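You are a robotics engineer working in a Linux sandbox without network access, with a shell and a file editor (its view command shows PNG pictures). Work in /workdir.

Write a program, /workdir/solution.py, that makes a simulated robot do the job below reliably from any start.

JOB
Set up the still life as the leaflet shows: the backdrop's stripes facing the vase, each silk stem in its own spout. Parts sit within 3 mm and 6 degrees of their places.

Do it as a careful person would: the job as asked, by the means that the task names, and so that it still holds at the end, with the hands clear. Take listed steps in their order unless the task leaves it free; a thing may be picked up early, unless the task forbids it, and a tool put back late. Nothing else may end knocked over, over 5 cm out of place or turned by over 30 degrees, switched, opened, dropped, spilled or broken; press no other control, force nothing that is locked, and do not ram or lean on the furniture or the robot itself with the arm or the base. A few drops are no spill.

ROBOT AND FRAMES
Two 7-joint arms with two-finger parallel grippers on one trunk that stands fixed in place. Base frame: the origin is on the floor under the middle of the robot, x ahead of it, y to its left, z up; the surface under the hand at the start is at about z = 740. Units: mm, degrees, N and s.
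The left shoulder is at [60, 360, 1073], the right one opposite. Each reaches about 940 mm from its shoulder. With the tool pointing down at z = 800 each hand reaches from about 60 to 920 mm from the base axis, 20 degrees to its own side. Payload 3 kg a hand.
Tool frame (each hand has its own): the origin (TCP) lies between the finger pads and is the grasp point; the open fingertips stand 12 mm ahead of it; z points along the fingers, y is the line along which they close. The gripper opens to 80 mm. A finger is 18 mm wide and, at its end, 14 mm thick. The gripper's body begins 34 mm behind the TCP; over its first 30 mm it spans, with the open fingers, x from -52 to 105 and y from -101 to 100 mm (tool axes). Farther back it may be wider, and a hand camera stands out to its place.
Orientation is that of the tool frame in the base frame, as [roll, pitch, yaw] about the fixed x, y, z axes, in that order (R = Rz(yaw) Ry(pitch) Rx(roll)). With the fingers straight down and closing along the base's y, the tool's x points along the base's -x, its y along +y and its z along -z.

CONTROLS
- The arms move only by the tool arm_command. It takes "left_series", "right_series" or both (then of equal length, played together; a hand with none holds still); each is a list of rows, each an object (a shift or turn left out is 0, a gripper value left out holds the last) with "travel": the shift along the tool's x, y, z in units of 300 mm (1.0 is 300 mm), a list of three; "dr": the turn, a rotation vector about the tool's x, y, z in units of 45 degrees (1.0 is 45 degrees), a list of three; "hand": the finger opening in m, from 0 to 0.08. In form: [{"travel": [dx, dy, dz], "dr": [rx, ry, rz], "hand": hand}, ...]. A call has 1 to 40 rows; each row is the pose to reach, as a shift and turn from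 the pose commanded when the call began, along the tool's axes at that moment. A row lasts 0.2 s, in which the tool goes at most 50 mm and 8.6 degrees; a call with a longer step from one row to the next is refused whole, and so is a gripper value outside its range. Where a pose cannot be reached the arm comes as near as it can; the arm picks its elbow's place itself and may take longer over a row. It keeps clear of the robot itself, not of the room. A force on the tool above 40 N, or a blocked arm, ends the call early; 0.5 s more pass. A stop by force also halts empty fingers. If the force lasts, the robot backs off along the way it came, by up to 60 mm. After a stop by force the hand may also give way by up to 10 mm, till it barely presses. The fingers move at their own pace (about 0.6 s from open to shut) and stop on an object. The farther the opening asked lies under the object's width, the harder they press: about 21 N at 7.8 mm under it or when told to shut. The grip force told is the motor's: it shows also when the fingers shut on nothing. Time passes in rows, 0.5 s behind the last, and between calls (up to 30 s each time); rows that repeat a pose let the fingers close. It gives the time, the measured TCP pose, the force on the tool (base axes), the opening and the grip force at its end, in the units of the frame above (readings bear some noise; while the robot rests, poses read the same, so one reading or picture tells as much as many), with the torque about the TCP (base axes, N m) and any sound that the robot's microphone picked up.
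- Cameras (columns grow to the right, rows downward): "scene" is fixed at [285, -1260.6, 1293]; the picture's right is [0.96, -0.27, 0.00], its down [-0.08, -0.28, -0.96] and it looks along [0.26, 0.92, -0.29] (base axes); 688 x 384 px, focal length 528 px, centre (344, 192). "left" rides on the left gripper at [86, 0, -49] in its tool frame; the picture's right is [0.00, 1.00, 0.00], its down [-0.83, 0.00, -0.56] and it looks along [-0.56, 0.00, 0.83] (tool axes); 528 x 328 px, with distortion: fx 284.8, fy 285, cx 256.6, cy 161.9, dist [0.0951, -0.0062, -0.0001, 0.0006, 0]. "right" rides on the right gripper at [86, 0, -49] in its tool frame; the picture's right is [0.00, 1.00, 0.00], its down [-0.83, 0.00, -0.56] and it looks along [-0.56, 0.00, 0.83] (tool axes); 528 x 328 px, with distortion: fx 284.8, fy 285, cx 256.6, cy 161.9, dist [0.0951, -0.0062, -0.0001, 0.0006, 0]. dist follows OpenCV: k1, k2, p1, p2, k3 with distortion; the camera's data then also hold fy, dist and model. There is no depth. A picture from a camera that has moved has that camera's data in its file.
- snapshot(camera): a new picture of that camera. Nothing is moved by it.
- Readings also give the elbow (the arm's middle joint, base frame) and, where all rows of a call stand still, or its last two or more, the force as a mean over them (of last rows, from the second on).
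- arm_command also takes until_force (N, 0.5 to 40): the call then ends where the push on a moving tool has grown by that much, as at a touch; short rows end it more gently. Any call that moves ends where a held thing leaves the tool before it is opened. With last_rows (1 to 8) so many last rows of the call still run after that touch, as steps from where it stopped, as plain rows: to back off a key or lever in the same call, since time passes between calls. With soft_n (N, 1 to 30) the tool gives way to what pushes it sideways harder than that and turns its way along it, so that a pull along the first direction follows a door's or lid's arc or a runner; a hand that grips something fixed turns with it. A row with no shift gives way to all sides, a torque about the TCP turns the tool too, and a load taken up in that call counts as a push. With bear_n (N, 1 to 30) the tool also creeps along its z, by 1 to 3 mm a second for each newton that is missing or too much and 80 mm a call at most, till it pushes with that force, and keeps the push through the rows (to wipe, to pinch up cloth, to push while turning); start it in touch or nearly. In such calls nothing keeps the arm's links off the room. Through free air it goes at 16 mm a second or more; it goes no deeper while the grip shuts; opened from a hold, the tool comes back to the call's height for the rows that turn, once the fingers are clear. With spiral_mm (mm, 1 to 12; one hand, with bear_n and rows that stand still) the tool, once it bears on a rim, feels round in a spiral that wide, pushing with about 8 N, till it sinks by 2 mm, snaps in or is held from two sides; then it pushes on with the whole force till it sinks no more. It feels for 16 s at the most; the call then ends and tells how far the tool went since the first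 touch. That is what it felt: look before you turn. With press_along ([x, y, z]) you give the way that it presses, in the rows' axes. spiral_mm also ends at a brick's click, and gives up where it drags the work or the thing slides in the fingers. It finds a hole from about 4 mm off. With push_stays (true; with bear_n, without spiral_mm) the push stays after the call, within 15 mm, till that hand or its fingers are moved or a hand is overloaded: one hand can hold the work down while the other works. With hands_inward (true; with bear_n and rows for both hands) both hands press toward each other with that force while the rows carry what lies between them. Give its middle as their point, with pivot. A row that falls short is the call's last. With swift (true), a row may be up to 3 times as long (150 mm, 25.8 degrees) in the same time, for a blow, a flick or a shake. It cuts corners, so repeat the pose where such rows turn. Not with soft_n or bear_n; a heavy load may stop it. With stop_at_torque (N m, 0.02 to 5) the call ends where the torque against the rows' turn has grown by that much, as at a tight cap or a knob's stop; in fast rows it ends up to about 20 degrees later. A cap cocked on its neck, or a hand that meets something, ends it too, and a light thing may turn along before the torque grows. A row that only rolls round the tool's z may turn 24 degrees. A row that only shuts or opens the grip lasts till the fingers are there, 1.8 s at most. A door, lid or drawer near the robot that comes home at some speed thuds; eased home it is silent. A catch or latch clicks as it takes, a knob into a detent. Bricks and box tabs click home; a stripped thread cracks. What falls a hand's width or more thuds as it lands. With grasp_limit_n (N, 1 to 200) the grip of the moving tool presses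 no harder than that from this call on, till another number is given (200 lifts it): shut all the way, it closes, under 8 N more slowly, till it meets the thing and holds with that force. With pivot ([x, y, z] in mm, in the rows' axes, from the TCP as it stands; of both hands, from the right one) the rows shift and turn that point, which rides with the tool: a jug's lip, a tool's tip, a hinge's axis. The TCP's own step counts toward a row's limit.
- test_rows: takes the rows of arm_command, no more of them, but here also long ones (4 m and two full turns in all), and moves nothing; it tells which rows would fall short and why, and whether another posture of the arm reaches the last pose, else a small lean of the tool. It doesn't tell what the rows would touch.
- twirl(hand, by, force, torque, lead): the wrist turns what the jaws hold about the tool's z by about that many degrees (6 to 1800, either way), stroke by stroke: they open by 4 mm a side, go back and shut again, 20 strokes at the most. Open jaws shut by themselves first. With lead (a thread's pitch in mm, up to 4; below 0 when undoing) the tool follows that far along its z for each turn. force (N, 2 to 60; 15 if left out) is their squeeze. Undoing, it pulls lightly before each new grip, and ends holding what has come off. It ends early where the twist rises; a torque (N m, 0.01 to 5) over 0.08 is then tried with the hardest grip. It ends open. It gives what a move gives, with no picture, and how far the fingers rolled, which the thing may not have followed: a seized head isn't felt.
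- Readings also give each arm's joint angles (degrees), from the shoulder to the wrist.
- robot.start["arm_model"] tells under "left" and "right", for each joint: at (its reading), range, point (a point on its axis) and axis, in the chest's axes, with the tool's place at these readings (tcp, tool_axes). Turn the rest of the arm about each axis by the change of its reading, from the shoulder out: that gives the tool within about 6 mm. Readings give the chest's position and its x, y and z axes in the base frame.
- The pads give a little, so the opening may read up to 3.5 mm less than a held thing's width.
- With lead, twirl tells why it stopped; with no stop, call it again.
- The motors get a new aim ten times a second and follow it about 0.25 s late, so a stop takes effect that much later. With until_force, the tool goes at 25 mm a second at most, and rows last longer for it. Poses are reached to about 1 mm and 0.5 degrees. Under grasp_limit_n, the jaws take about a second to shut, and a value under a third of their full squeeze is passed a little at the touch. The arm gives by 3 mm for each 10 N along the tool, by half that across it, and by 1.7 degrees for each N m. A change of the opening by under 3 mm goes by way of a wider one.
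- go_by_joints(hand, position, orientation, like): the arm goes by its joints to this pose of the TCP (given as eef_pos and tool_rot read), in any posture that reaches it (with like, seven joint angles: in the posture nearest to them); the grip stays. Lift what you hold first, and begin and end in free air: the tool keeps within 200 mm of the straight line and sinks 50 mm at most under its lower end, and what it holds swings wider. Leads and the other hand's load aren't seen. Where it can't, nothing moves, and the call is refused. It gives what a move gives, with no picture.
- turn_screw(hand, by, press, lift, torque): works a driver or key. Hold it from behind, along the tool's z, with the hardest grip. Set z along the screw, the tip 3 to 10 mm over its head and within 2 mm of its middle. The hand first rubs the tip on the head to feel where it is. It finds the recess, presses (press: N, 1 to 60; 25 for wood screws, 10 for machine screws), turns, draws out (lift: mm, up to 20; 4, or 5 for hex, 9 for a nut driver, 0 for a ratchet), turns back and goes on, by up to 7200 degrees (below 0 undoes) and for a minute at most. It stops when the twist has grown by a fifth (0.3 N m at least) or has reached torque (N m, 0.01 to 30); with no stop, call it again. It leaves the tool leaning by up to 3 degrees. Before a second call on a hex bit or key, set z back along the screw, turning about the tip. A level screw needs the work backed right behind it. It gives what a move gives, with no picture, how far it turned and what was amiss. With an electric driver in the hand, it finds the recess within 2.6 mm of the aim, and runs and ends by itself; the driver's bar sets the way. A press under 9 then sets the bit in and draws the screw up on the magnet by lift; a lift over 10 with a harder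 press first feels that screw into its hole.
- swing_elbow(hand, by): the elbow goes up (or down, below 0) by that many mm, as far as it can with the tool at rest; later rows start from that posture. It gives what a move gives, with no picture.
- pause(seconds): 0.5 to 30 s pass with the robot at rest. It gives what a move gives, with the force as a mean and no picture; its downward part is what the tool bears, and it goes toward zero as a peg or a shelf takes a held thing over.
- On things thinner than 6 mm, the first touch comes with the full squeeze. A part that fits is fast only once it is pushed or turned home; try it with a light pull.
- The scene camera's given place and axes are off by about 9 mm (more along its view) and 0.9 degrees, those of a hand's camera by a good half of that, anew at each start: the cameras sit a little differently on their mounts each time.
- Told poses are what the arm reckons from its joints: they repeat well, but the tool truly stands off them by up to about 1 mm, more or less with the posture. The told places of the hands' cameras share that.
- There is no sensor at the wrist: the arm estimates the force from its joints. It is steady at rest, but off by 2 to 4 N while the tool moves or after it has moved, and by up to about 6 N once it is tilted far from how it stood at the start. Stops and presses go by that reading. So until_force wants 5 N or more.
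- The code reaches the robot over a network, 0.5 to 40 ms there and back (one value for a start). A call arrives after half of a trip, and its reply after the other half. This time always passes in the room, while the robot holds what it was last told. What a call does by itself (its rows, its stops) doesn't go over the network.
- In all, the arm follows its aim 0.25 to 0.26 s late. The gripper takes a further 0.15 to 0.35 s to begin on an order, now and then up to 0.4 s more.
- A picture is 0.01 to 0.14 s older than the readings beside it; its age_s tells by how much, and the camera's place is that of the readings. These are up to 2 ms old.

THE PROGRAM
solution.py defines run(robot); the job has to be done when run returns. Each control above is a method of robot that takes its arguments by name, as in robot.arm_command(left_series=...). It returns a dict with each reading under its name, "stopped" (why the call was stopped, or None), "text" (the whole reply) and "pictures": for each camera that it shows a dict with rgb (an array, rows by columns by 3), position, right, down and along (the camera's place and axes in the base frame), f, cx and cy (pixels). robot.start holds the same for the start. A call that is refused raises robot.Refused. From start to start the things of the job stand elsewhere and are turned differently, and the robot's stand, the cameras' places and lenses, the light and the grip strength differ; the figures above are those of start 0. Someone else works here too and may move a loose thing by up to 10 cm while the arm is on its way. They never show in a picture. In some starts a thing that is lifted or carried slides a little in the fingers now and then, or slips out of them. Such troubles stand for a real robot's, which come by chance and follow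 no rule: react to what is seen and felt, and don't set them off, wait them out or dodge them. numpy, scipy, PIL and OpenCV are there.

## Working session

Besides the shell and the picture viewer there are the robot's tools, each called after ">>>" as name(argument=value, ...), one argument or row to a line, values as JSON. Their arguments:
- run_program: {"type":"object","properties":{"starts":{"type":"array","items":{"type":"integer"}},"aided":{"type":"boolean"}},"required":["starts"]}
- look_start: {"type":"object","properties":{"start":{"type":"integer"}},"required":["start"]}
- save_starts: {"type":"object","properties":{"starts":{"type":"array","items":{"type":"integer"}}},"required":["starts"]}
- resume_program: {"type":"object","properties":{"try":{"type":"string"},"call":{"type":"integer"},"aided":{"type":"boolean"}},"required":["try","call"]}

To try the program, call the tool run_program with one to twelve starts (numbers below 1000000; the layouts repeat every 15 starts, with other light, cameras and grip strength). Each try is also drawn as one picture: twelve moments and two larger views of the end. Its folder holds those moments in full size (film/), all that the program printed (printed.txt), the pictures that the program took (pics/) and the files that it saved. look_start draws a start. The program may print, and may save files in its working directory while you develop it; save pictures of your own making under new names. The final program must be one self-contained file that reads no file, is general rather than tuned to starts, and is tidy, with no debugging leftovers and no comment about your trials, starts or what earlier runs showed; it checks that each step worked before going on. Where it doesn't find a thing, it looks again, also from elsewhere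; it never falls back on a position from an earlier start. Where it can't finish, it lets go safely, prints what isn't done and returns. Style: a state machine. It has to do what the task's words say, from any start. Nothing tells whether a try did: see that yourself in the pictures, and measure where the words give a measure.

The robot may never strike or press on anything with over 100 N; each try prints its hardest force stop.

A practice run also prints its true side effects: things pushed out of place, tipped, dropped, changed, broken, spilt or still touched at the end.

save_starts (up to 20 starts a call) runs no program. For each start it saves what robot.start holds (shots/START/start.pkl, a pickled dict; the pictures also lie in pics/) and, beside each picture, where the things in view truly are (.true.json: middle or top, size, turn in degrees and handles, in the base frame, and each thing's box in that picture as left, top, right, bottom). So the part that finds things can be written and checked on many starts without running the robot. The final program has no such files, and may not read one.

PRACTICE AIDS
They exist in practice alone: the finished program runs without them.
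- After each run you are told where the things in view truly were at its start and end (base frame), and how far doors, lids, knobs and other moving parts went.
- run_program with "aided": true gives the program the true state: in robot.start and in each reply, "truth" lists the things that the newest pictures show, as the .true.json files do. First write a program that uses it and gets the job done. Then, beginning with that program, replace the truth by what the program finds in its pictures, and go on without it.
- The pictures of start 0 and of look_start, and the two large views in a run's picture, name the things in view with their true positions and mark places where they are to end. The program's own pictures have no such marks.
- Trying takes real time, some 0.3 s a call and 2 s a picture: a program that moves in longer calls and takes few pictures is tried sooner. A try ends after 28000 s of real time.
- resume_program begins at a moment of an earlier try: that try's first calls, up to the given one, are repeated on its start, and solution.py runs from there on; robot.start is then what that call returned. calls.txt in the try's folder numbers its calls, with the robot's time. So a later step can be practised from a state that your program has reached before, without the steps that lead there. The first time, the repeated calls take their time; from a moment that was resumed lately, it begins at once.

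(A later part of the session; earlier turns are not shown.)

```bash
cd /workdir; ls dev dev/src; wc -l dev/src/*; cat dev/build.sh
```

```text
dev:
ba.py
base.py
build.sh
dv.py
ed.py
kin.py
layouts.pkl
lg
mont.py
ov.py
pl.py
src
src_old3
t1.py
t10.py
t11.py
t12.py
t13.py
t14.py
t15.py
t16.py
t2.py
t20.py
t21.py
t22.py
t23.py
t24.py
t25.py
t26.py
t3.py
t4.py
t5.py
t6.py
t7.py
t8.py
t9.py
vis.py
x1.py
x10.py
x11.py
x2.py
x3.py
x4.py
x5.py
x6.py
x7.py
x8.py
x9.py
xbase.py
xlog.py

dev/src:
a_head.py
b_arm.py
c_view.py
d_parts.py
e_find.py
f_bench.py
g_plan.py
h_job.py
   109 dev/src/a_head.py
   416 dev/src/b_arm.py
   311 dev/src/c_view.py
   280 dev/src/d_parts.py
   187 dev/src/e_find.py
   241 dev/src/f_bench.py
   198 dev/src/g_plan.py
   322 dev/src/h_job.py
  2064 total
#!/bin/bash
# build.sh [extra file]: concatenates the sources into solution.py
cd /workdir/dev; if [ -n "$1" ]; then cat src/[a-y]_*.py "$@" > ../solution.py; else cat src/*.py > ../solution.py; fi; python3 -m py_compile ../solution.py; wc -l ../solution.py
```

```bash
cd /workdir/dev; cat src/a_head.py src/b_arm.py
```

```text
"""Sets up the still life in the leaflet's order: backdrop, vase, lid, rose, daisy, poppy, sprig, fern.

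Units are mm, degrees and N. A pose is a 4 x 4 matrix in the base frame.
"""
import contextlib
import copy
import itertools

import cv2
import numpy as np
from scipy.ndimage import map_coordinates
from scipy.spatial.distance import cdist
from scipy.spatial.transform import Rotation

X, Y, Z = np.eye(3)
HANDS = ("left", "right")


class Trouble(Exception):
    """A step did not work out."""


class Barred(Trouble):
    """The robot would not make a move."""


# ---------------------------------------------------------------- geometry

def norm(v):
    return np.linalg.norm(v, axis=-1)


def unit(v):
    v = np.asarray(v, float)
    return v / np.maximum(norm(v), 1e-9)[..., None]


def turn(axis, deg):
    """Rotation matrices about one unit axis, for an angle or an array of angles."""
    x, y, z = axis
    k = np.array([[0, -z, y], [z, 0, -x], [-y, x, 0.0]])
    a = np.radians(deg)[..., None, None] if np.ndim(deg) else np.radians(deg)
    return np.eye(3) + np.sin(a) * k + (1 - np.cos(a)) * (k @ k)


def from_rotvec(v):
    return Rotation.from_rotvec(v, degrees=True).as_matrix()


def rotvec(R):
    return Rotation.from_matrix(R[:3, :3]).as_rotvec(degrees=True)


def pose(p=(0, 0, 0), R=np.eye(3)):
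    T = np.eye(4)
    T[:3, :3], T[:3, 3] = R, p
    return T


def inv(T):
    return np.linalg.inv(T)


def apply(T, points):
    return np.asarray(points, float) @ T[:3, :3].T + T[:3, 3]


def shifted(T, by):
    return pose(T[:3, 3] + by, T[:3, :3])


def axes(z, x):
    """The rotation with this z axis and its x axis as near to x as can be."""
    z = unit(z)
    x = unit(x - z * np.dot(x, z))
    return np.c_[x, np.cross(z, x), z]


def angle(a, b):
    return np.degrees(np.arccos(np.clip(np.sum(unit(a) * unit(b), -1), -1, 1)))


def gap(A, B):
    """Distance and angle between two poses."""
    return norm(A[:3, 3] - B[:3, 3]), norm(rotvec(A[:3, :3].T @ B[:3, :3]))


def between(A, B, s):
    return pose(A[:3, 3] + s * (B[:3, 3] - A[:3, 3]), A[:3, :3] @ from_rotvec(s * rotvec(inv(A) @ B)))


def line(a, b, step):
    a, b = np.asarray(a, float), np.asarray(b, float)
    return np.linspace(a, b, max(2, int(np.ceil(norm(b - a) / step)) + 1))


def oval(rx, ry, z, n=32):
    a = np.linspace(0, 2 * np.pi, n, endpoint=False)
    return np.c_[rx * np.cos(a), ry * np.sin(a), np.full(n, float(z))]


def corners(low, high):
    return np.array(list(itertools.product(*zip(low, high))), float)


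def lattice(low, high, step):
    spans = [np.linspace(a, b, int(np.ceil((b - a) / step)) + 1) for a, b in zip(low, high)]
    return np.stack(np.meshgrid(*spans, indexing="ij"), -1).reshape(-1, len(spans))


# ---------------------------------------------------------------- the arms

def angle_about(axis, a, b):
    a = a - (a @ axis)[..., None] * axis
    b = b - (b @ axis)[..., None] * axis
    return np.degrees(np.arctan2(np.cross(a, b) @ axis, (a * b).sum(-1)))


def two_turns(w1, w2, a, b):
    """Both pairs of angles with turn(w1, t1) turn(w2, t2) a = b, for axes square to each other."""
    a = a + 0 * b
    u, v = b @ w1, a @ w2
    rest = (b * b).sum(-1) - u * u - v * v
    side = np.sqrt(np.where(rest >= 0, rest, np.nan))
    for sign in (1, -1):
        mid = u[..., None] * w1 + v[..., None] * w2 + sign * side[..., None] * np.cross(w1, w2)
        yield angle_about(w1, mid, b), angle_about(w2, a, mid)


class Chain:
    """The joints of one arm, kept as they stand when all read zero."""

    # Balls round the links: link, place from the shoulder (y to the inner side), radius.
    BALLS = np.array([
        (0, 0, 0, -290, 105), (0, 0, 0, -190, 75), (0, 0, 0, -100, 70), (0, 0, 55, 0, 72), (0, 0, -55, 0, 72),
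        (1, 0, 0, 90, 70), (1, 0, 0, 160, 64), (2, 10, 0, 230, 66), (2, 82, 52, 316, 64), (2, 82, -52, 316, 64),
        (3, 30, 0, 380, 68), (3, 0, 0, 440, 62), (4, 0, 15, 500, 60), (4, 0, 55, 560, 50), (4, 0, 75, 620, 45),
        (4, 0, 68, 700, 58), (5, 0, 0, 700, 58), (5, -45, 0, 700, 56), (5, -88, 0, 680, 52), (5, -88, 0, 725, 50)])

    def __init__(self, model, chest):
        self.limits = np.array(model["range"])
        self.axis = unit(np.array(model["axis"]) @ chest[:3, :3].T)
        self.point = apply(chest, model["point"])
        tool = chest @ pose(model["tcp"], axes(model["tool_axes"][2], np.array(model["tool_axes"][0])))
        R, t = self.links(-np.array(model["at"]))
        self.axis = np.einsum("kij,kj->ki", R, self.axis)
        self.point = np.einsum("kij,kj->ki", R, self.point) + t
        self.tool = pose(t[6], R[6]) @ tool
        self.ball_link = self.BALLS[:, 0].astype(int)
        self.ball_place = self.point[0] + self.BALLS[:, 1:4] * [1, -np.sign(self.point[0, 1]), 1]

    def links(self, q):
        q = np.asarray(q, float)
        R, t, Rs, ts = np.eye(3), np.zeros(3), [], []
        for k in range(7):
            S = turn(self.axis[k], q[..., k])
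            t = t + (R @ (self.point[k] - S @ self.point[k])[..., None])[..., 0]
            R = R @ S
            Rs.append(R), ts.append(t)
        return np.stack(Rs, -3), np.stack(ts, -2)

    def place(self, q):
        """The tool's place and axes and the middles of the balls, for rows of joint angles."""
        R, t = self.links(q)
        balls = np.einsum("nkij,kj->nki", R[:, self.ball_link], self.ball_place) + t[:, self.ball_link]
        return R[:, 6] @ self.tool[:3, 3] + t[:, 6], R[:, 6] @ self.tool[:3, :3], balls

    def tool_at(self, q):
        p, R, _ = self.place(np.array([q]))
        return pose(p[0], R[0])

    def slack(self, q):
        """Degrees left to the nearest joint stop or to the stretched arm."""
        ends = np.minimum(q - self.limits[:, 0], self.limits[:, 1] - q).min(-1)
        return np.minimum(ends, q[..., 3] - 33)

    def spare_reach(self, poses):
        """How much longer the stretched arm is than it has to be for each tool pose."""
        c = self.point
        to_flange = poses[:, :3, 3] - (self.tool[2, 3] - c[4, 2]) * poses[:, :3, 2] - c[0]
        along = (to_flange * poses[:, :3, 2]).sum(1)
        across = np.sqrt(np.maximum(norm(to_flange) ** 2 - along ** 2, 0)) - norm(c[6, :2] - c[4, :2])
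        return norm(c[3] - c[0]) + norm(c[4] - c[3]) - np.hypot(along, across)

    def postures(self, T):
        """All joint angles that put the tool at T, for a range of angles of the last joint."""
        w, c = self.axis, self.point
        q7 = np.arange(*self.limits[6], 3.0)
        whole = T @ inv(self.tool)
        R6 = whole[:3, :3] @ turn(w[6], -q7)
        wrist = apply(whole, c[6]) + R6 @ (c[4] - c[6])
        a, b = c[4] - c[3], c[0] - c[3]
        cos = (a @ a + b @ b - norm(wrist - c[0]) ** 2) / (2 * norm(a) * norm(b))
        q4 = (angle_about(w[3], a, b) - np.degrees(np.arccos(np.where(abs(cos) < 1, cos, np.nan)))) % 360
        R4 = turn(w[3], q4)
        from_wrist = np.einsum("kji,kj->ki", R6, c[0] - wrist)
        from_forearm = np.einsum("kji,j->ki", R4, b) - a
        found = []
        for q5, q6 in two_turns(w[4], w[5], from_wrist, from_forearm):
            R3 = R6 @ turn(w[5], -q6) @ turn(w[4], -q5) @ R4.transpose(0, 2, 1)
            for q1, q2 in two_turns(w[0], w[1], w[2], R3 @ w[2]):
                rest = turn(w[1], -q2) @ turn(w[0], -q1) @ R3
                found.append(np.c_[q1, q2, angle_about(w[2], w[1], rest @ w[1]), q4, q5, q6, q7])
        q = np.concatenate(found)
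        q = q[np.isfinite(q).all(1)]
        return q[self.slack(q) > 4]

    def follow(self, q, T):
        """The posture at T that the arm slides into from q, or None."""
        p, R, _ = self.place(np.array([q]))
        for _ in range(8):
            Rs, ts = self.links(q)
            axis = np.einsum("kij,kj->ki", Rs, self.axis)
            arm = p[0] - np.einsum("kij,kj->ki", Rs, self.point) - ts
            J = np.r_[np.radians(np.cross(axis, arm)).T, 5 * axis.T]
            error = np.r_[T[:3, 3] - p[0], 5 * rotvec(T[:3, :3] @ R[0].T)]
            if norm(error) < 0.5:
                return q if self.slack(q) > 3 else None
            q = q + np.clip(J.T @ np.linalg.solve(J @ J.T + 0.02 * np.eye(6), error), -12, 12)
            p, R, _ = self.place(np.array([q]))
        return None


def balls(points, radius):
    points = np.reshape(points, (-1, 3))
    return np.c_[points, np.full(len(points), float(radius))]


NOTHING = np.zeros((0, 4))
PALM = np.concatenate([
    balls(lattice((0, -81, -100), (0, 81, -54), 23), 21), balls(lattice((-12, -78, -40), (12, 78, -40), 24), 6),
    balls(lattice((-40, -6, -74), (-40, 6, -54), 20), 14), balls(line((35, 0, -92), (75, 0, -74), 15), 9),
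    balls((93, 0, -66), 22), balls([(0, 0, -122), (0, 0, -155)], 46), balls([(0, 68, -135), (0, -68, -135)], 26)])
FINGER = np.concatenate([balls(lattice((-5.3, 4, -4), (5.3, 10, 8), 6), 4),
                         balls([(0, 10, -11), (0, 14, -19), (0, 16, -28)], 10)])
TOOL_DOWN = axes(-Z, -X)
CAMERA = pose((86, 0, -49), axes((-0.5625, 0, 0.8268), Y))


def finger_balls(opening):
    finger = FINGER + [0, opening / 2, 0, 0]
    return np.r_[finger, finger * [1, -1, 1, 1]]


def hand_balls(opening, load=NOTHING):
    return np.concatenate([PALM, finger_balls(opening), load])


def block(T, low, high, rounding=0.0):
    """An obstacle: a box in the frame T, grown all round by rounding."""
    low, high = np.array(low, float), np.array(high, float)
    return T @ pose((low + high) / 2), (high - low) / 2, rounding


class Space:
    """What an arm has to keep clear of: blocks, and balls for the other arm."""

    def __init__(self, blocks, others=NOTHING):
        self.blocks, self.others = list(blocks), others
        self.axes = np.concatenate([b[0][:3, :3] for b in blocks], axis=1).astype(np.float32)
        self.offsets = np.concatenate([b[0][:3, 3] @ b[0][:3, :3] for b in blocks]).astype(np.float32)
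        self.halves = np.concatenate([b[1] for b in blocks]).astype(np.float32)
        self.rounding = np.array([b[2] for b in blocks], np.float32)

    def distance(self, points, spare=0.0):
        """From each point to the nearest thing; the other arm counts as spare mm nearer."""
        flat = points.reshape(-1, 3).astype(np.float32)
        d = np.abs(flat @ self.axes - self.offsets) - self.halves
        x, y, z = d[:, 0::3], d[:, 1::3], d[:, 2::3]
        outside = np.sqrt(np.maximum(x, 0) ** 2 + np.maximum(y, 0) ** 2 + np.maximum(z, 0) ** 2)
        d = (outside + np.minimum(np.maximum(np.maximum(x, y), z), 0) - self.rounding).min(1)
        if len(self.others):
            d = np.minimum(d, (cdist(flat, self.others[:, :3]) - self.others[:, 3]).min(1) - spare)
        return d.reshape(points.shape[:-1])

    def around(self, points, reach):
        """The same without the blocks that are far from all these points."""
        low, high = points.min(0), points.max(0)
        near = [b for b in self.blocks
                if norm(np.maximum(abs(apply(inv(b[0]), (low + high) / 2)) - b[1], 0)) < reach + norm(high - low) / 2 + b[2]]
        return Space(near or self.blocks, self.others)

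    def hand_room(self, poses, hand):
        poses, rooms = np.reshape(poses, (-1, 4, 4)), []
        for some in np.array_split(poses, len(poses) * len(hand) // 8000 + 1):
            points = hand[:, :3] @ some[:, :3, :3].transpose(0, 2, 1) + some[:, None, :3, 3]
            rooms.append((self.distance(points, 15) - hand[:, 3]).min(1))
        return np.concatenate(rooms)

    def hidden(self, eyes, targets, short=25):
        """For each eye, the share of the targets with something in between."""
        eyes, which = np.unique(np.round(eyes), axis=0, return_inverse=True)
        shares = []
        for eye in eyes:
            ends = targets + unit(eye - targets) * short
            points = ends + np.linspace(0, 1, 40)[:, None, None] ** 1.5 * (eye - ends)
            shares.append(np.mean(self.distance(points).min(0) < 2.5))
        return np.array(shares)[which.ravel()]


class Arm:
    """One arm with its hand and camera: its readings, its planning and its moves."""

    WEIGHTS = np.array([1.5, 1.5, 1.2, 1.2, 0.7, 0.7, 0.4])

    def __init__(self, robot, name, readings):
        self.robot, self.name, self.readings = robot, name, readings
        chest = pose(readings["chest position"], np.array(readings["chest axes"]).T)
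        self.chain = Chain(robot.start["arm_model"][name], chest)
        self.mount, self.white = np.eye(4), np.ones(3)
        self.load = NOTHING
        self.settled, self.aim, self.home = True, self.T, self.q
        self.random = np.random.default_rng(0)

    @property
    def T(self):
        R = Rotation.from_euler("xyz", self.readings[self.name + "_tool_rot"], degrees=True).as_matrix()
        return pose(self.readings[self.name + "_eef_pos"], R)

    @property
    def q(self):
        return np.array(self.readings[self.name + "_joint angles"])

    @property
    def opening(self):
        return self.readings[self.name + "_opening"]

    @property
    def hand(self):
        return hand_balls(self.opening, self.load)

    def body(self, q=None, hand=None):
        """Balls round the whole arm."""
        hand = self.hand if hand is None else hand
        p, R, links = self.chain.place(np.array([self.q if q is None else q]))
        return np.r_[np.c_[links[0], Chain.BALLS[:, 4]], np.c_[hand[:, :3] @ R[0].T + p[0], hand[:, 3]]]

    def link_room(self, q, space):
        """How far the links keep from the room, and the hand from its own upper arm."""
        p, R, links = self.chain.place(q)
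        radii = Chain.BALLS[:, 4]
        room = (space.distance(links[:, 5:], 15) - radii[5:]).min(1)
        tips = np.array([(0, 85, -75), (0, -85, -75), (93, 0, -66), (0, 0, 0)]) @ R.transpose(0, 2, 1) + p[:, None]
        own = norm(tips[:, :, None] - links[:, None, :16]) - radii[:16] - 35
        wrist = norm(links[:, 15:, None] - links[:, None, :6]) - radii[:6] - 70
        return np.minimum(room, np.minimum(own.min((1, 2)), wrist.min((1, 2))))

    def room(self, q, space, hand):
        p, R, _ = self.chain.place(q)
        points = hand[:, :3] @ R.transpose(0, 2, 1) + p[:, None]
        return np.minimum(self.link_room(q, space), (space.distance(points, 15) - hand[:, 3]).min(1))

    def posture(self, poses, space, near=None, margin=12):
        """The best postures for going through these poses in straight lines, and their cost."""
        q = self.chain.postures(poses[0])
        if not len(q):
            return None
        near = self.q if near is None else near
        room = self.link_room(q, space)
        wrist_line = np.maximum(0, 14 - abs(q[:, 5])) * np.maximum(0, 1 - abs(abs(q[:, 4]) - 90) / 40)
        cost = (0.25 * norm((q - near) * self.WEIGHTS) + 2.5 * np.maximum(0, 25 - self.chain.slack(q))
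                + np.maximum(0, 50 - room) + 0.15 * abs(q[:, 2]) + 0.1 * abs(q[:, 0]) + 2 * wrist_line)
        tried = []
        for k in np.argsort(cost):
            if room[k] < margin or any(norm(q[k] - other) < 25 for other in tried):
                continue
            tried.append(q[k])
            path = self.trace(q[k], poses)
            if path is not None and self.link_room(path, space).min() > margin - 4:
                return path, cost[k] + 2 * max(0, 15 - self.chain.slack(path).min())
            if len(tried) > 3:
                break
        return None

    def trace(self, q, poses):
        path = [q]
        for A, B in zip(poses, poses[1:]):
            distance, turned = gap(A, B)
            for s in np.linspace(0, 1, int(max(distance / 40, turned / 12)) + 2)[1:]:
                q = self.chain.follow(path[-1], between(A, B, s))
                if q is None or abs(q - path[-1]).max() > 28:
                    return None
                path.append(q)

    def route(self, goal, space, bounds=None):
        """Postures to go through by the joints, as far from everything as can be found.

        bounds: two corners of a box in which the load is to stay, if it can.
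        """
        hand, start = self.hand, self.q
        ends = np.array([start, goal])
        tight = self.room(ends, space, hand)

        def load_at(q):
            p, R, _ = self.chain.place(q)
            return R @ self.load[:, :3].mean(0) + p

        def free(a, b, margin):
            q = np.linspace(a, b, int(norm((b - a) * self.WEIGHTS) / 2.5) + 2)
            if bounded and not (abs(load_at(q) - (box.max(0) + box.min(0)) / 2) < np.ptp(box, axis=0) / 2 + 15).all():
                return False
            away = norm((q[:, None] - ends) * self.WEIGHTS)
            need = np.minimum(margin, (tight - 3 + 0.8 * away).min(1))
            return all((self.room(q[k::4], space, hand) > need[k::4]).all() for k in range(min(4, len(q))))

        attempts = [(35, 120, False), (22, 400, False), (12, 700, False)]
        if bounds is not None:
            box, attempts = np.r_[bounds, load_at(ends)], [(35, 120, True), (22, 400, True)] + attempts[1:]
        for margin, tries, bounded in attempts:
            path = ends if free(start, goal, margin) else self.grow(ends, lambda a, b: free(a, b, margin), tries)
            if path is not None:
                short = [0]
                while short[-1] < len(path) - 1:
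                    later = range(len(path) - 1, short[-1], -1)
                    short.append(next(k for k in later if k == short[-1] + 1 or free(path[short[-1]], path[k], margin)))
                return [path[k] for k in short[1:]]
        return None

    def grow(self, ends, free, tries):
        """Grows a tree of free joint moves from either end till the two meet."""
        trees = [[(end, None)] for end in ends]
        for tree in trees:
            T = self.chain.tool_at(tree[0][0])
            for by in (70 * Z, 140 * Z - 30 * X, 240 * Z - 70 * X, -80 * T[:3, 2], 60 * Z - 140 * T[:3, 2]):
                path = self.trace(tree[0][0], [T, shifted(T, by)])
                if path is not None and free(path[0], path[-1]):
                    tree.append((path[-1], 0))
        pairs = sorted(itertools.product(*(range(len(tree)) for tree in trees)), key=sum)[1:]
        low, high = self.chain.limits.T + [[8], [-8]]
        for k in range(tries):
            if pairs:
                meeting = pairs.pop(0)
            else:
                one, other = trees[k % 2], trees[1 - k % 2]
                aim = ends[0] + self.random.random() * (ends[1] - ends[0]) + self.random.normal(0, 15 + k / 12, 7)
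                aim = np.clip(aim, np.maximum(low, [-999, -999, -999, 42, -999, -999, -999]), high)
                parent = np.argmin([norm((q - aim) * self.WEIGHTS) for q, _ in one])
                step = aim - one[parent][0]
                q = one[parent][0] + step * min(1, 45 / norm(step * self.WEIGHTS))
                if not free(one[parent][0], q):
                    continue
                one.append((q, parent))
                meeting = (len(one) - 1, np.argmin([norm((x - q) * self.WEIGHTS) for x, _ in other]))[::1 - 2 * (k % 2)]
            if free(trees[0][meeting[0]][0], trees[1][meeting[1]][0]):
                halves = [[], []]
                for half, tree, node in zip(halves, trees, meeting):
                    while node is not None:
                        half.append(tree[node][0])
                        node = tree[node][1]
                return halves[0][::-1] + halves[1]
        return None

    def note(self, reply):
        self.readings.update({k: v for k, v in reply.items() if k != "pictures"})
        return reply.get("stopped")

    def travel(self, route, T):
        """Goes through free air along a route that ends at the pose T."""
        for q in route[:-1]:
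            self.swing(q, self.chain.tool_at(q))
        self.swing(route[-1], T)

    def swing(self, q, T, splits=3):
        start = self.q
        if abs(q - start).max() < 0.3:
            return
        try:
            orientation = Rotation.from_matrix(T[:3, :3]).as_euler("xyz", degrees=True)
            stopped = self.note(self.robot.go_by_joints(
                hand=self.name, position=T[:3, 3].tolist(), orientation=orientation.tolist(), like=q.tolist()))
        except self.robot.Refused as why:
            if not splits:
                raise Barred(f"the {self.name} arm refuses a move: {why}")
            middle = (start + q) / 2
            self.swing(middle, self.chain.tool_at(middle), splits - 1)
            return self.swing(q, T, splits - 1)
        self.settled, self.aim = False, self.T if stopped else T
        if stopped or gap(self.T, T)[0] > 10:
            raise Trouble(f"the {self.name} arm was stopped on its way: {stopped}")

    def slide(self, *poses, speed=100, opening=None, hold=0, **options):
        """Moves the tool through poses in straight lines; returns why it was stopped, if it was."""
        path = []
        for A, B in zip((self.aim,) + poses, poses):
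            distance, turned = gap(A, B)
            count = int(np.ceil(max(distance / (0.2 * speed), turned / min(7.5, 0.06 * speed), 1)))
            path += [between(A, B, (k + 1) / count) for k in range(count)]
        while len(path) + hold > 40:
            path = path[::-2][::-1]
        rows = [{"travel": (T[:3, 3] / 300).tolist(), "dr": (rotvec(T) / 45).tolist()}
                for T in inv(self.aim) @ np.array(path + path[-1:] * hold)]
        if opening is not None:
            rows[0]["hand"] = float(np.clip(opening, 0, 80)) / 1000
        stopped = self.note(self.robot.arm_command(**{self.name + "_series": rows}, **options))
        if stopped and "on the row's line" in stopped:
            passed = [between(A, B, s) for A, B in zip([self.aim] + path, path) for s in np.linspace(0, 1, 9)]
            self.aim = min(passed, key=lambda T: norm(T[:3, 3] - self.T[:3, 3]))
        else:
            self.aim = self.T if stopped else poses[-1]
        self.settled = hold >= 3 and not stopped
        return stopped

    def aiming_at(self, T):
        """The pose to ask for so that the tool, which hangs a little askew, comes to T."""
        return pose(T[:3, 3], (self.aim @ inv(self.T) @ T)[:3, :3])

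    def grip(self, opening):
        self.slide(self.aim, opening=opening, hold=4)
        return self.opening

    def settle(self):
        if not self.settled:
            self.note(self.robot.pause(seconds=0.5))
            self.settled = True

    def look(self, blocks, spheres):
        """A picture from the hand at rest, without what these things and its own fingers cover."""
        self.settle()
        view = View(self.robot.snapshot(camera=self.name)["pictures"][self.name], self.mount, self.white)
        view.cover(blocks)
        for side in (1, -1):
            for low, high in (((-10, -1, -7), (10, 16, 13)), ((-11, 4, -40), (11, 28, -5))):
                view.open_to[view.hull(apply(self.T, (corners(low, high) + Y * self.opening / 2) * [1, side, 1]), 4)] = 0
        return view.behind(spheres)
```

```bash
cd /workdir/dev; cat src/c_view.py
```

```text
# ---------------------------------------------------------------- pictures and model fitting

# Hues: shares of red over green and of green over blue, the distances at which they fade, pixels to grow by.
HUES = {"rose": (0.25, -0.08, 0.07, 0.11, 0), "poppy": (0.28, 0.18, 0.08, 0.14, 0), "daisy": (0.08, 0.27, 0.05, 0.1, 1),
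        "fern": (-0.19, 0.17, 0.07, 0.12, 0), "sprig": (-0.065, 0.3, 0.06, 0.11, 0), "china": (0.004, 0.008, 0.016, 0.03, 0)}


def ramp(x, zero, one):
    return np.clip((x - zero) / (one - zero), 0, 1)


class View:
    """One picture with its camera. Colours are balanced so that the stage is neutral."""

    def __init__(self, picture, mount=np.eye(4), white=np.ones(3)):
        self.raw = picture["rgb"].astype(np.float32)
        self.white = np.asarray(white, np.float32)
        self.told = pose(picture["position"], axes(picture["along"], np.array(picture["right"], float)))
        self.T = self.told @ mount
        self.f = np.array([picture["f"], picture.get("fy", picture["f"])])
        self.centre = np.array([picture["cx"], picture["cy"]])
        self.dist = np.array(picture.get("dist", np.zeros(5)), float)
        self.size = np.array(self.raw.shape[1::-1])
        self.open_to = np.full(self.raw.shape[:2], 1e4, np.float32)
        self.channels = {}

    @property
    def eye(self):
        return self.T[:3, 3]

    def carried(self, motion):
        """The same picture as a view of a thing that has made this motion since."""
        view = copy.copy(self)
        view.T = motion @ self.T
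        return view

    def behind(self, spheres):
        """The same view without what these balls cover."""
        view = copy.copy(self)
        view.open_to = self.open_to.copy()
        depth = self.depth(spheres[:, :3])
        for k in np.nonzero(depth > spheres[:, 3] + 10)[0]:
            middle = np.clip(self.project(spheres[k, :3]), -3000, 3000).astype(int)
            mask = cv2.circle(np.zeros(self.open_to.shape, np.uint8), middle.tolist(),
                              int(self.f[0] * spheres[k, 3] / depth[k] + 2), 1, -1)
            np.minimum(view.open_to, depth[k] - spheres[k, 3], out=view.open_to, where=mask > 0)
        return view

    def depth(self, points):
        return (points - self.eye) @ self.T[:3, 2]

    def project(self, points):
        c = (np.asarray(points, float) - self.eye) @ self.T[:3, :3]
        z = np.maximum(c[..., 2], 1.0)
        x, y = c[..., 0] / z, c[..., 1] / z
        r = np.minimum(x * x + y * y, 2.0)
        k1, k2, p1, p2, k3 = self.dist
        g = 1 + r * (k1 + r * (k2 + r * k3))
        bent = [x * g + 2 * p1 * x * y + p2 * (r + 2 * x * x), y * g + p1 * (r + 2 * y * y) + 2 * p2 * x * y]
        return np.stack(bent, -1) * self.f + self.centre

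    def rays(self, pixels):
        K = np.array([[self.f[0], 0, self.centre[0]], [0, self.f[1], self.centre[1]], [0, 0, 1]])
        flat = cv2.undistortPoints(np.asarray(pixels, float).reshape(-1, 1, 2), K, self.dist).reshape(-1, 2)
        return unit(np.c_[flat, np.ones(len(flat))] @ self.T[:3, :3].T)

    def at(self, image, pixels):
        return map_coordinates(image, [pixels[..., 1], pixels[..., 0]], order=1, mode="nearest")

    def shows(self, pixels, depth):
        """Which points lie in the picture with no known thing before them."""
        inside = ((pixels >= 2) & (pixels < self.size - 3)).all(-1) & (depth > 30)
        i = np.where(inside[..., None], pixels + 0.5, 0).astype(int)
        return inside & (self.open_to[i[..., 1], i[..., 0]] > depth)

    def sample(self, image, points):
        """The picture's values at these points, and which of them are in view."""
        pixels = self.project(points)
        i = np.clip(pixels + 0.5, 0, self.size - 1).astype(int)
        return image[i[..., 1], i[..., 0]], self.shows(pixels, self.depth(points))

    def hull(self, points, border):
        """The pixels that a convex thing covers."""
        points, mask = points[self.depth(points) > 5], np.zeros(self.open_to.shape, np.uint8)
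        if len(points) > 2:
            hull = cv2.convexHull(np.clip(self.project(points), -3000, 3000).astype(np.int32))
            cv2.polylines(cv2.fillConvexPoly(mask, hull, 1), [hull], True, 1, 2 * border + 1)
        return mask > 0

    def cover(self, blocks):
        """Notes how far the view is open before it meets these blocks."""
        rays = self.rays(lattice((0, 0), self.size - 1, 3))
        reach = np.full(len(rays), 1e4)
        for T, half, _ in blocks:
            start, way = apply(inv(T), self.eye), rays @ T[:3, :3] + 1e-9
            one, two = (-half - start) / way, (half - start) / way
            enter, leave = np.minimum(one, two).max(1), np.maximum(one, two).min(1)
            reach = np.where((enter < leave) & (enter > 0), np.minimum(reach, enter + 14), reach)
        reach = (reach * (rays @ self.T[:3, 2])).reshape(-(-(self.size[0] - 1) // 3) + 1, -1).T
        self.open_to = np.minimum(self.open_to, cv2.resize(cv2.dilate(reach.astype(np.float32), None), tuple(self.size)))

    def channel(self, name):
        """A picture of how much each pixel has of one colour, little changed by shade."""
        if name not in self.channels:
            r, g, b = cv2.GaussianBlur(self.raw / self.white, (0, 0), 0.6).transpose(2, 0, 1)
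            total = r + g + b + 30
            if name in HUES:
                red, yellow, near, far, grown = HUES[name]
                image = ramp(np.hypot((r - g) / total - red, (g - b) / total - yellow), far, near)
                self.channels[name] = cv2.dilate(image, None, iterations=grown)
            else:
                self.channels[name] = {
                    "dark": lambda: -0.3 * np.log(total),
                    "white": lambda: 0.3 * np.log((np.minimum(np.minimum(r, g), b) + 20) / (np.median(b) + 20)),
                    "blue": lambda: (b - (r + g) / 2) / total,
                    "green": lambda: (g - np.maximum(r, b)) / total,
                    "yellow": lambda: (np.minimum(r, g) - b) / total,
                    "stalk": lambda: ramp(cv2.dilate(self.channel("green"), None), 0.01, 0.045),
                    "glaze": lambda: ramp(self.channel("blue"), 0.08, 0.16),
                }[name]()
        return self.channels[name]


class Shape:
    """A part's looks: convex pieces whose outline shows in one colour, and marks on it.

    A mark is (points, colour, width, facing): a band of that width, or with width 0 an edge
    with the colour on its left as seen from the side it faces.
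    """

    def __init__(self, pieces, colour, marks=(), step=4.0):
        self.pieces, self.colour, self.marks, self.step = pieces, colour, marks, step

    def outline(self, view, T):
        """Points on the outline, with the outward direction in the picture."""
        hulls, found = [], []
        for piece in self.pieces:
            points = apply(T, piece)
            pixels = view.project(points)
            order = cv2.convexHull(pixels.astype(np.float32), returnPoints=False)[:, 0]
            ring = points[np.r_[order, order[0]]]
            hulls.append(np.cross(ring[:-1] - view.eye, ring[1:] - view.eye))
            run = np.r_[0, np.cumsum(norm(np.diff(ring, axis=0)))]
            stops = np.arange(self.step / 2, run[-1], self.step)
            k = np.searchsorted(run, stops) - 1
            along = unit(ring[k + 1] - ring[k])
            found.append((ring[k] + along * (stops - run[k])[:, None], along))
        points, along = (np.concatenate(x) for x in zip(*found))
        sight = points - view.eye
        beside = sight + 0.4 * unit(np.cross(along, sight))
        covered = np.any([(beside @ planes.T > 0).all(1) for planes in hulls], axis=0)
        return points[~covered], -along[~covered]

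    def features(self, view, T):
        if self.pieces:
            yield (*self.outline(view, T), self.colour, 0)
        for points, colour, width, facing in self.marks:
            points, along = apply(T, points[0]), points[1] @ T[:3, :3].T
            seen = unit(view.eye - points) @ (T[:3, :3] @ facing) > 0.2
            yield points[seen], along[seen], colour, width


class Rod(Shape):
    """A green stem along z between two heights, with some leaf blades. Its ends count if they are its true ends."""

    def __init__(self, low, high, tip=False, neck=False, blades=()):
        super().__init__(blades, "green", step=3)
        self.heights = np.arange(low + 2, high - 1, 2.0)
        self.ends = [(low, -1)] * tip + [(high, 1)] * neck

    def features(self, view, T):
        axis = T[:3, 2]
        middles = T[:3, 3] + self.heights[:, None] * axis
        side = STEM_RADIUS * unit(np.cross(axis, middles - view.eye))
        points, along = [middles + side, middles - side], [-axis + 0 * side, axis + 0 * side]
        for height, outward in self.ends:
            sight = unit(T[:3, 3] + height * axis - view.eye)
            side = unit(np.cross(axis, sight))
            if outward < 0 or sight @ axis > -0.35:
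                rim = 1.6 * np.sign(sight @ axis) * np.cross(side, axis) * (outward < 0)
                points.append(T[:3, 3] + height * axis + rim + np.linspace(-0.6, 0.6, 4)[:, None] * side)
                along.append(np.tile(outward * side, (4, 1)))
        yield np.concatenate(points), np.concatenate(along), "green", 0
        yield from super().features(view, T)


def curve(*strands):
    """Points along some polylines, with their directions."""
    return (np.concatenate([(s[1:] + s[:-1]) / 2 for s in strands]),
            np.concatenate([unit(np.diff(s, axis=0)) for s in strands]))


def loop(points):
    return np.r_[points, points[:1]]


def feel_edges(view, points, along, colour, width, reach):
    """Looks across each model point for its edge or band, up to reach pixels away.

    Returns the points in view, the pixels' change across the edge per mm, the offsets and strengths.
    """
    pixels = view.project(points)
    seen = view.shows(pixels, view.depth(points))
    points, along, pixels = points[seen], along[seen], pixels[seen]
    tangent = unit(view.project(points + 0.1 * along) - pixels)
    normal = np.c_[-tangent[:, 1], tangent[:, 0]]
    slope = np.stack([((view.project(points + 0.1 * e) - pixels) * normal).sum(1) for e in np.eye(3)], 1) / 0.1
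    steps = np.arange(-reach - 0.5, reach + 0.6, 0.5)
    spots = pixels[:, None] + steps[None, :, None] * normal[:, None]
    image = view.channel(colour)

    def profile(offset):
        at = spots + (normal * np.reshape(offset, (-1, 1)))[:, None]
        return sum(view.at(image, at + s * tangent[:, None]) for s in (-1, 0, 1)) / 3

    if width:
        half = np.maximum(width / 2 * norm(slope), 0.9)
        fall, rise = profile(half - 1) - profile(half + 1), profile(1 - half) - profile(-half - 1)
        response = (fall + rise) / 2 - 0.25 * abs(fall - rise)
    else:
        response = profile(-1) - profile(1)
    response = response * view.shows(spots, view.depth(points)[:, None] - 30 * (view.depth(points)[:, None] > 90))
    best = np.argmax((response * (1 - 0.4 * (steps / (reach + 0.5)) ** 2))[:, 1:-1], 1) + 1
    a, b, c = (response[np.arange(len(points)), best + k] for k in (-1, 0, 1))
    bend = np.minimum(a + c - 2 * b, -1e-9)
    offset = steps[best] + 0.5 * np.clip((a - c) / (2 * bend), -1, 1)
    return points, slope, offset, np.maximum(b, 0)


def measure(shape, T, view, reach):
    found = [feel_edges(view, *feature, reach) for feature in shape.features(view, T)]
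    weights = [np.minimum(f[3] / max(np.quantile(f[3], 0.5), 0.008), 1) ** 2 if len(f[3]) else f[3] for f in found]
    points, slope, offset, strength = (np.concatenate(x) for x in zip(*found))
    return points, slope, offset, np.concatenate(weights) * np.where(strength > 0.012, 1, 0.15)


def edges_met(shape, T, view):
    """For each point of a shape that is in view, whether its edge is found there."""
    _, _, offset, weight = measure(shape, T, view, 2)
    return (abs(offset) < 1.0) & (weight > 0.15)


def fit(shape, T, views, spread, reaches=(8, 5, 3, 2, 2), wobble=0.0, mount=None):
    """Moves a shape from T onto its edges in the views; returns its pose and the share of edges met.

    spread: how far it may be off, along and about its own axes. wobble: how far each camera may be
    off its told place; the views are corrected. mount: how far all may be off alike on their mount.
    """
    sway = [wobble] * 3 + [wobble / 6] * 3
    sigma = np.maximum(np.r_[spread, np.zeros(6) if mount is None else mount, sway * len(views)], 1e-4)
    x = np.zeros(len(sigma))
    start, placed, share = T, [v.T for v in views], 0.0
    for reach in reaches:
        rows, offsets, weights = [], [], []
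        for k, view in enumerate(views):
            points, slope, offset, weight = measure(shape, T, view, reach)
            J = np.zeros((len(points), len(x)))
            for first, frame, sign in ((0, T, 1), (6, view.T, -1), (12 + 6 * k, view.T, -1)):
                J[:, first:first + 3] = sign * slope @ frame[:3, :3]
                J[:, first + 3:first + 6] = sign * np.radians(np.cross(points - frame[:3, 3], slope) @ frame[:3, :3])
            rows.append(J), offsets.append(offset), weights.append(weight)
        J, offset, weight = np.concatenate(rows), np.concatenate(offsets), np.concatenate(weights)
        if len(J) < 8:
            return T, 0.0
        step = np.zeros(len(x))
        for scale in np.geomspace(reach, reach / 5, 5):
            w = weight / (1 + ((offset - J @ step) / scale) ** 2) ** 2 / (0.5 + scale) ** 2
            step = np.linalg.solve((J.T * w) @ J + np.diag(sigma ** -2.0), (J.T * w) @ offset - x / sigma ** 2)
        x += step
        moves = [pose(m[:3], from_rotvec(m[3:])) for m in x.reshape(-1, 6)]
        T = start @ moves[0]
        for view, before, move in zip(views, placed, moves[2:]):
            view.T = before @ moves[1] @ move
        share = float(np.mean((abs(offset - J @ step) < 1.0) & (weight > 0.15)))
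    if mount is not None:
        return T, share, moves[1]
    return T, share


def evidence(views, poses, probes):
    """For each pose, how well the colours at its probe points bear it out. A probe is (points, colour, weight)."""
    poses, score = np.asarray(poses), np.zeros(len(poses))
    for points, colour, weight in probes:
        places = points @ poses[:, :3, :3].transpose(0, 2, 1) + poses[:, None, :3, 3]
        middles = places.mean(1)
        total, count = np.zeros(places.shape[:2]), np.zeros(places.shape[:2])
        for view in views:
            near = (abs(view.project(middles) - view.centre) < view.size / 2 + 90).all(1)
            values, seen = view.sample(view.channel(colour), places[near])
            total[near] += values * seen
            count[near] += seen
        score = score + weight * (total / (count + 0.5)).mean(1)
    return score


def peaks(poses, scores, count, apart):
    """The best poses that keep apart from each other."""
    scores, best = scores.copy(), []
    while len(best) < count and scores.max() > 0:
        best.append(poses[np.argmax(scores)])
        scores[norm(poses[:, :3, 3] - best[-1][:3, 3]) < apart] = 0
    return best


def spread_out(frame, low, high, step, yaws=(0,)):
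    """Upright poses all over a box."""
    places = lattice(low, high, step)
    poses = np.repeat(np.array([pose(R=turn(Z, yaw)) for yaw in yaws])[:, None], len(places), 1)
    poses[:, :, :3, 3] = places
    return frame @ poses.reshape(-1, 4, 4)
```

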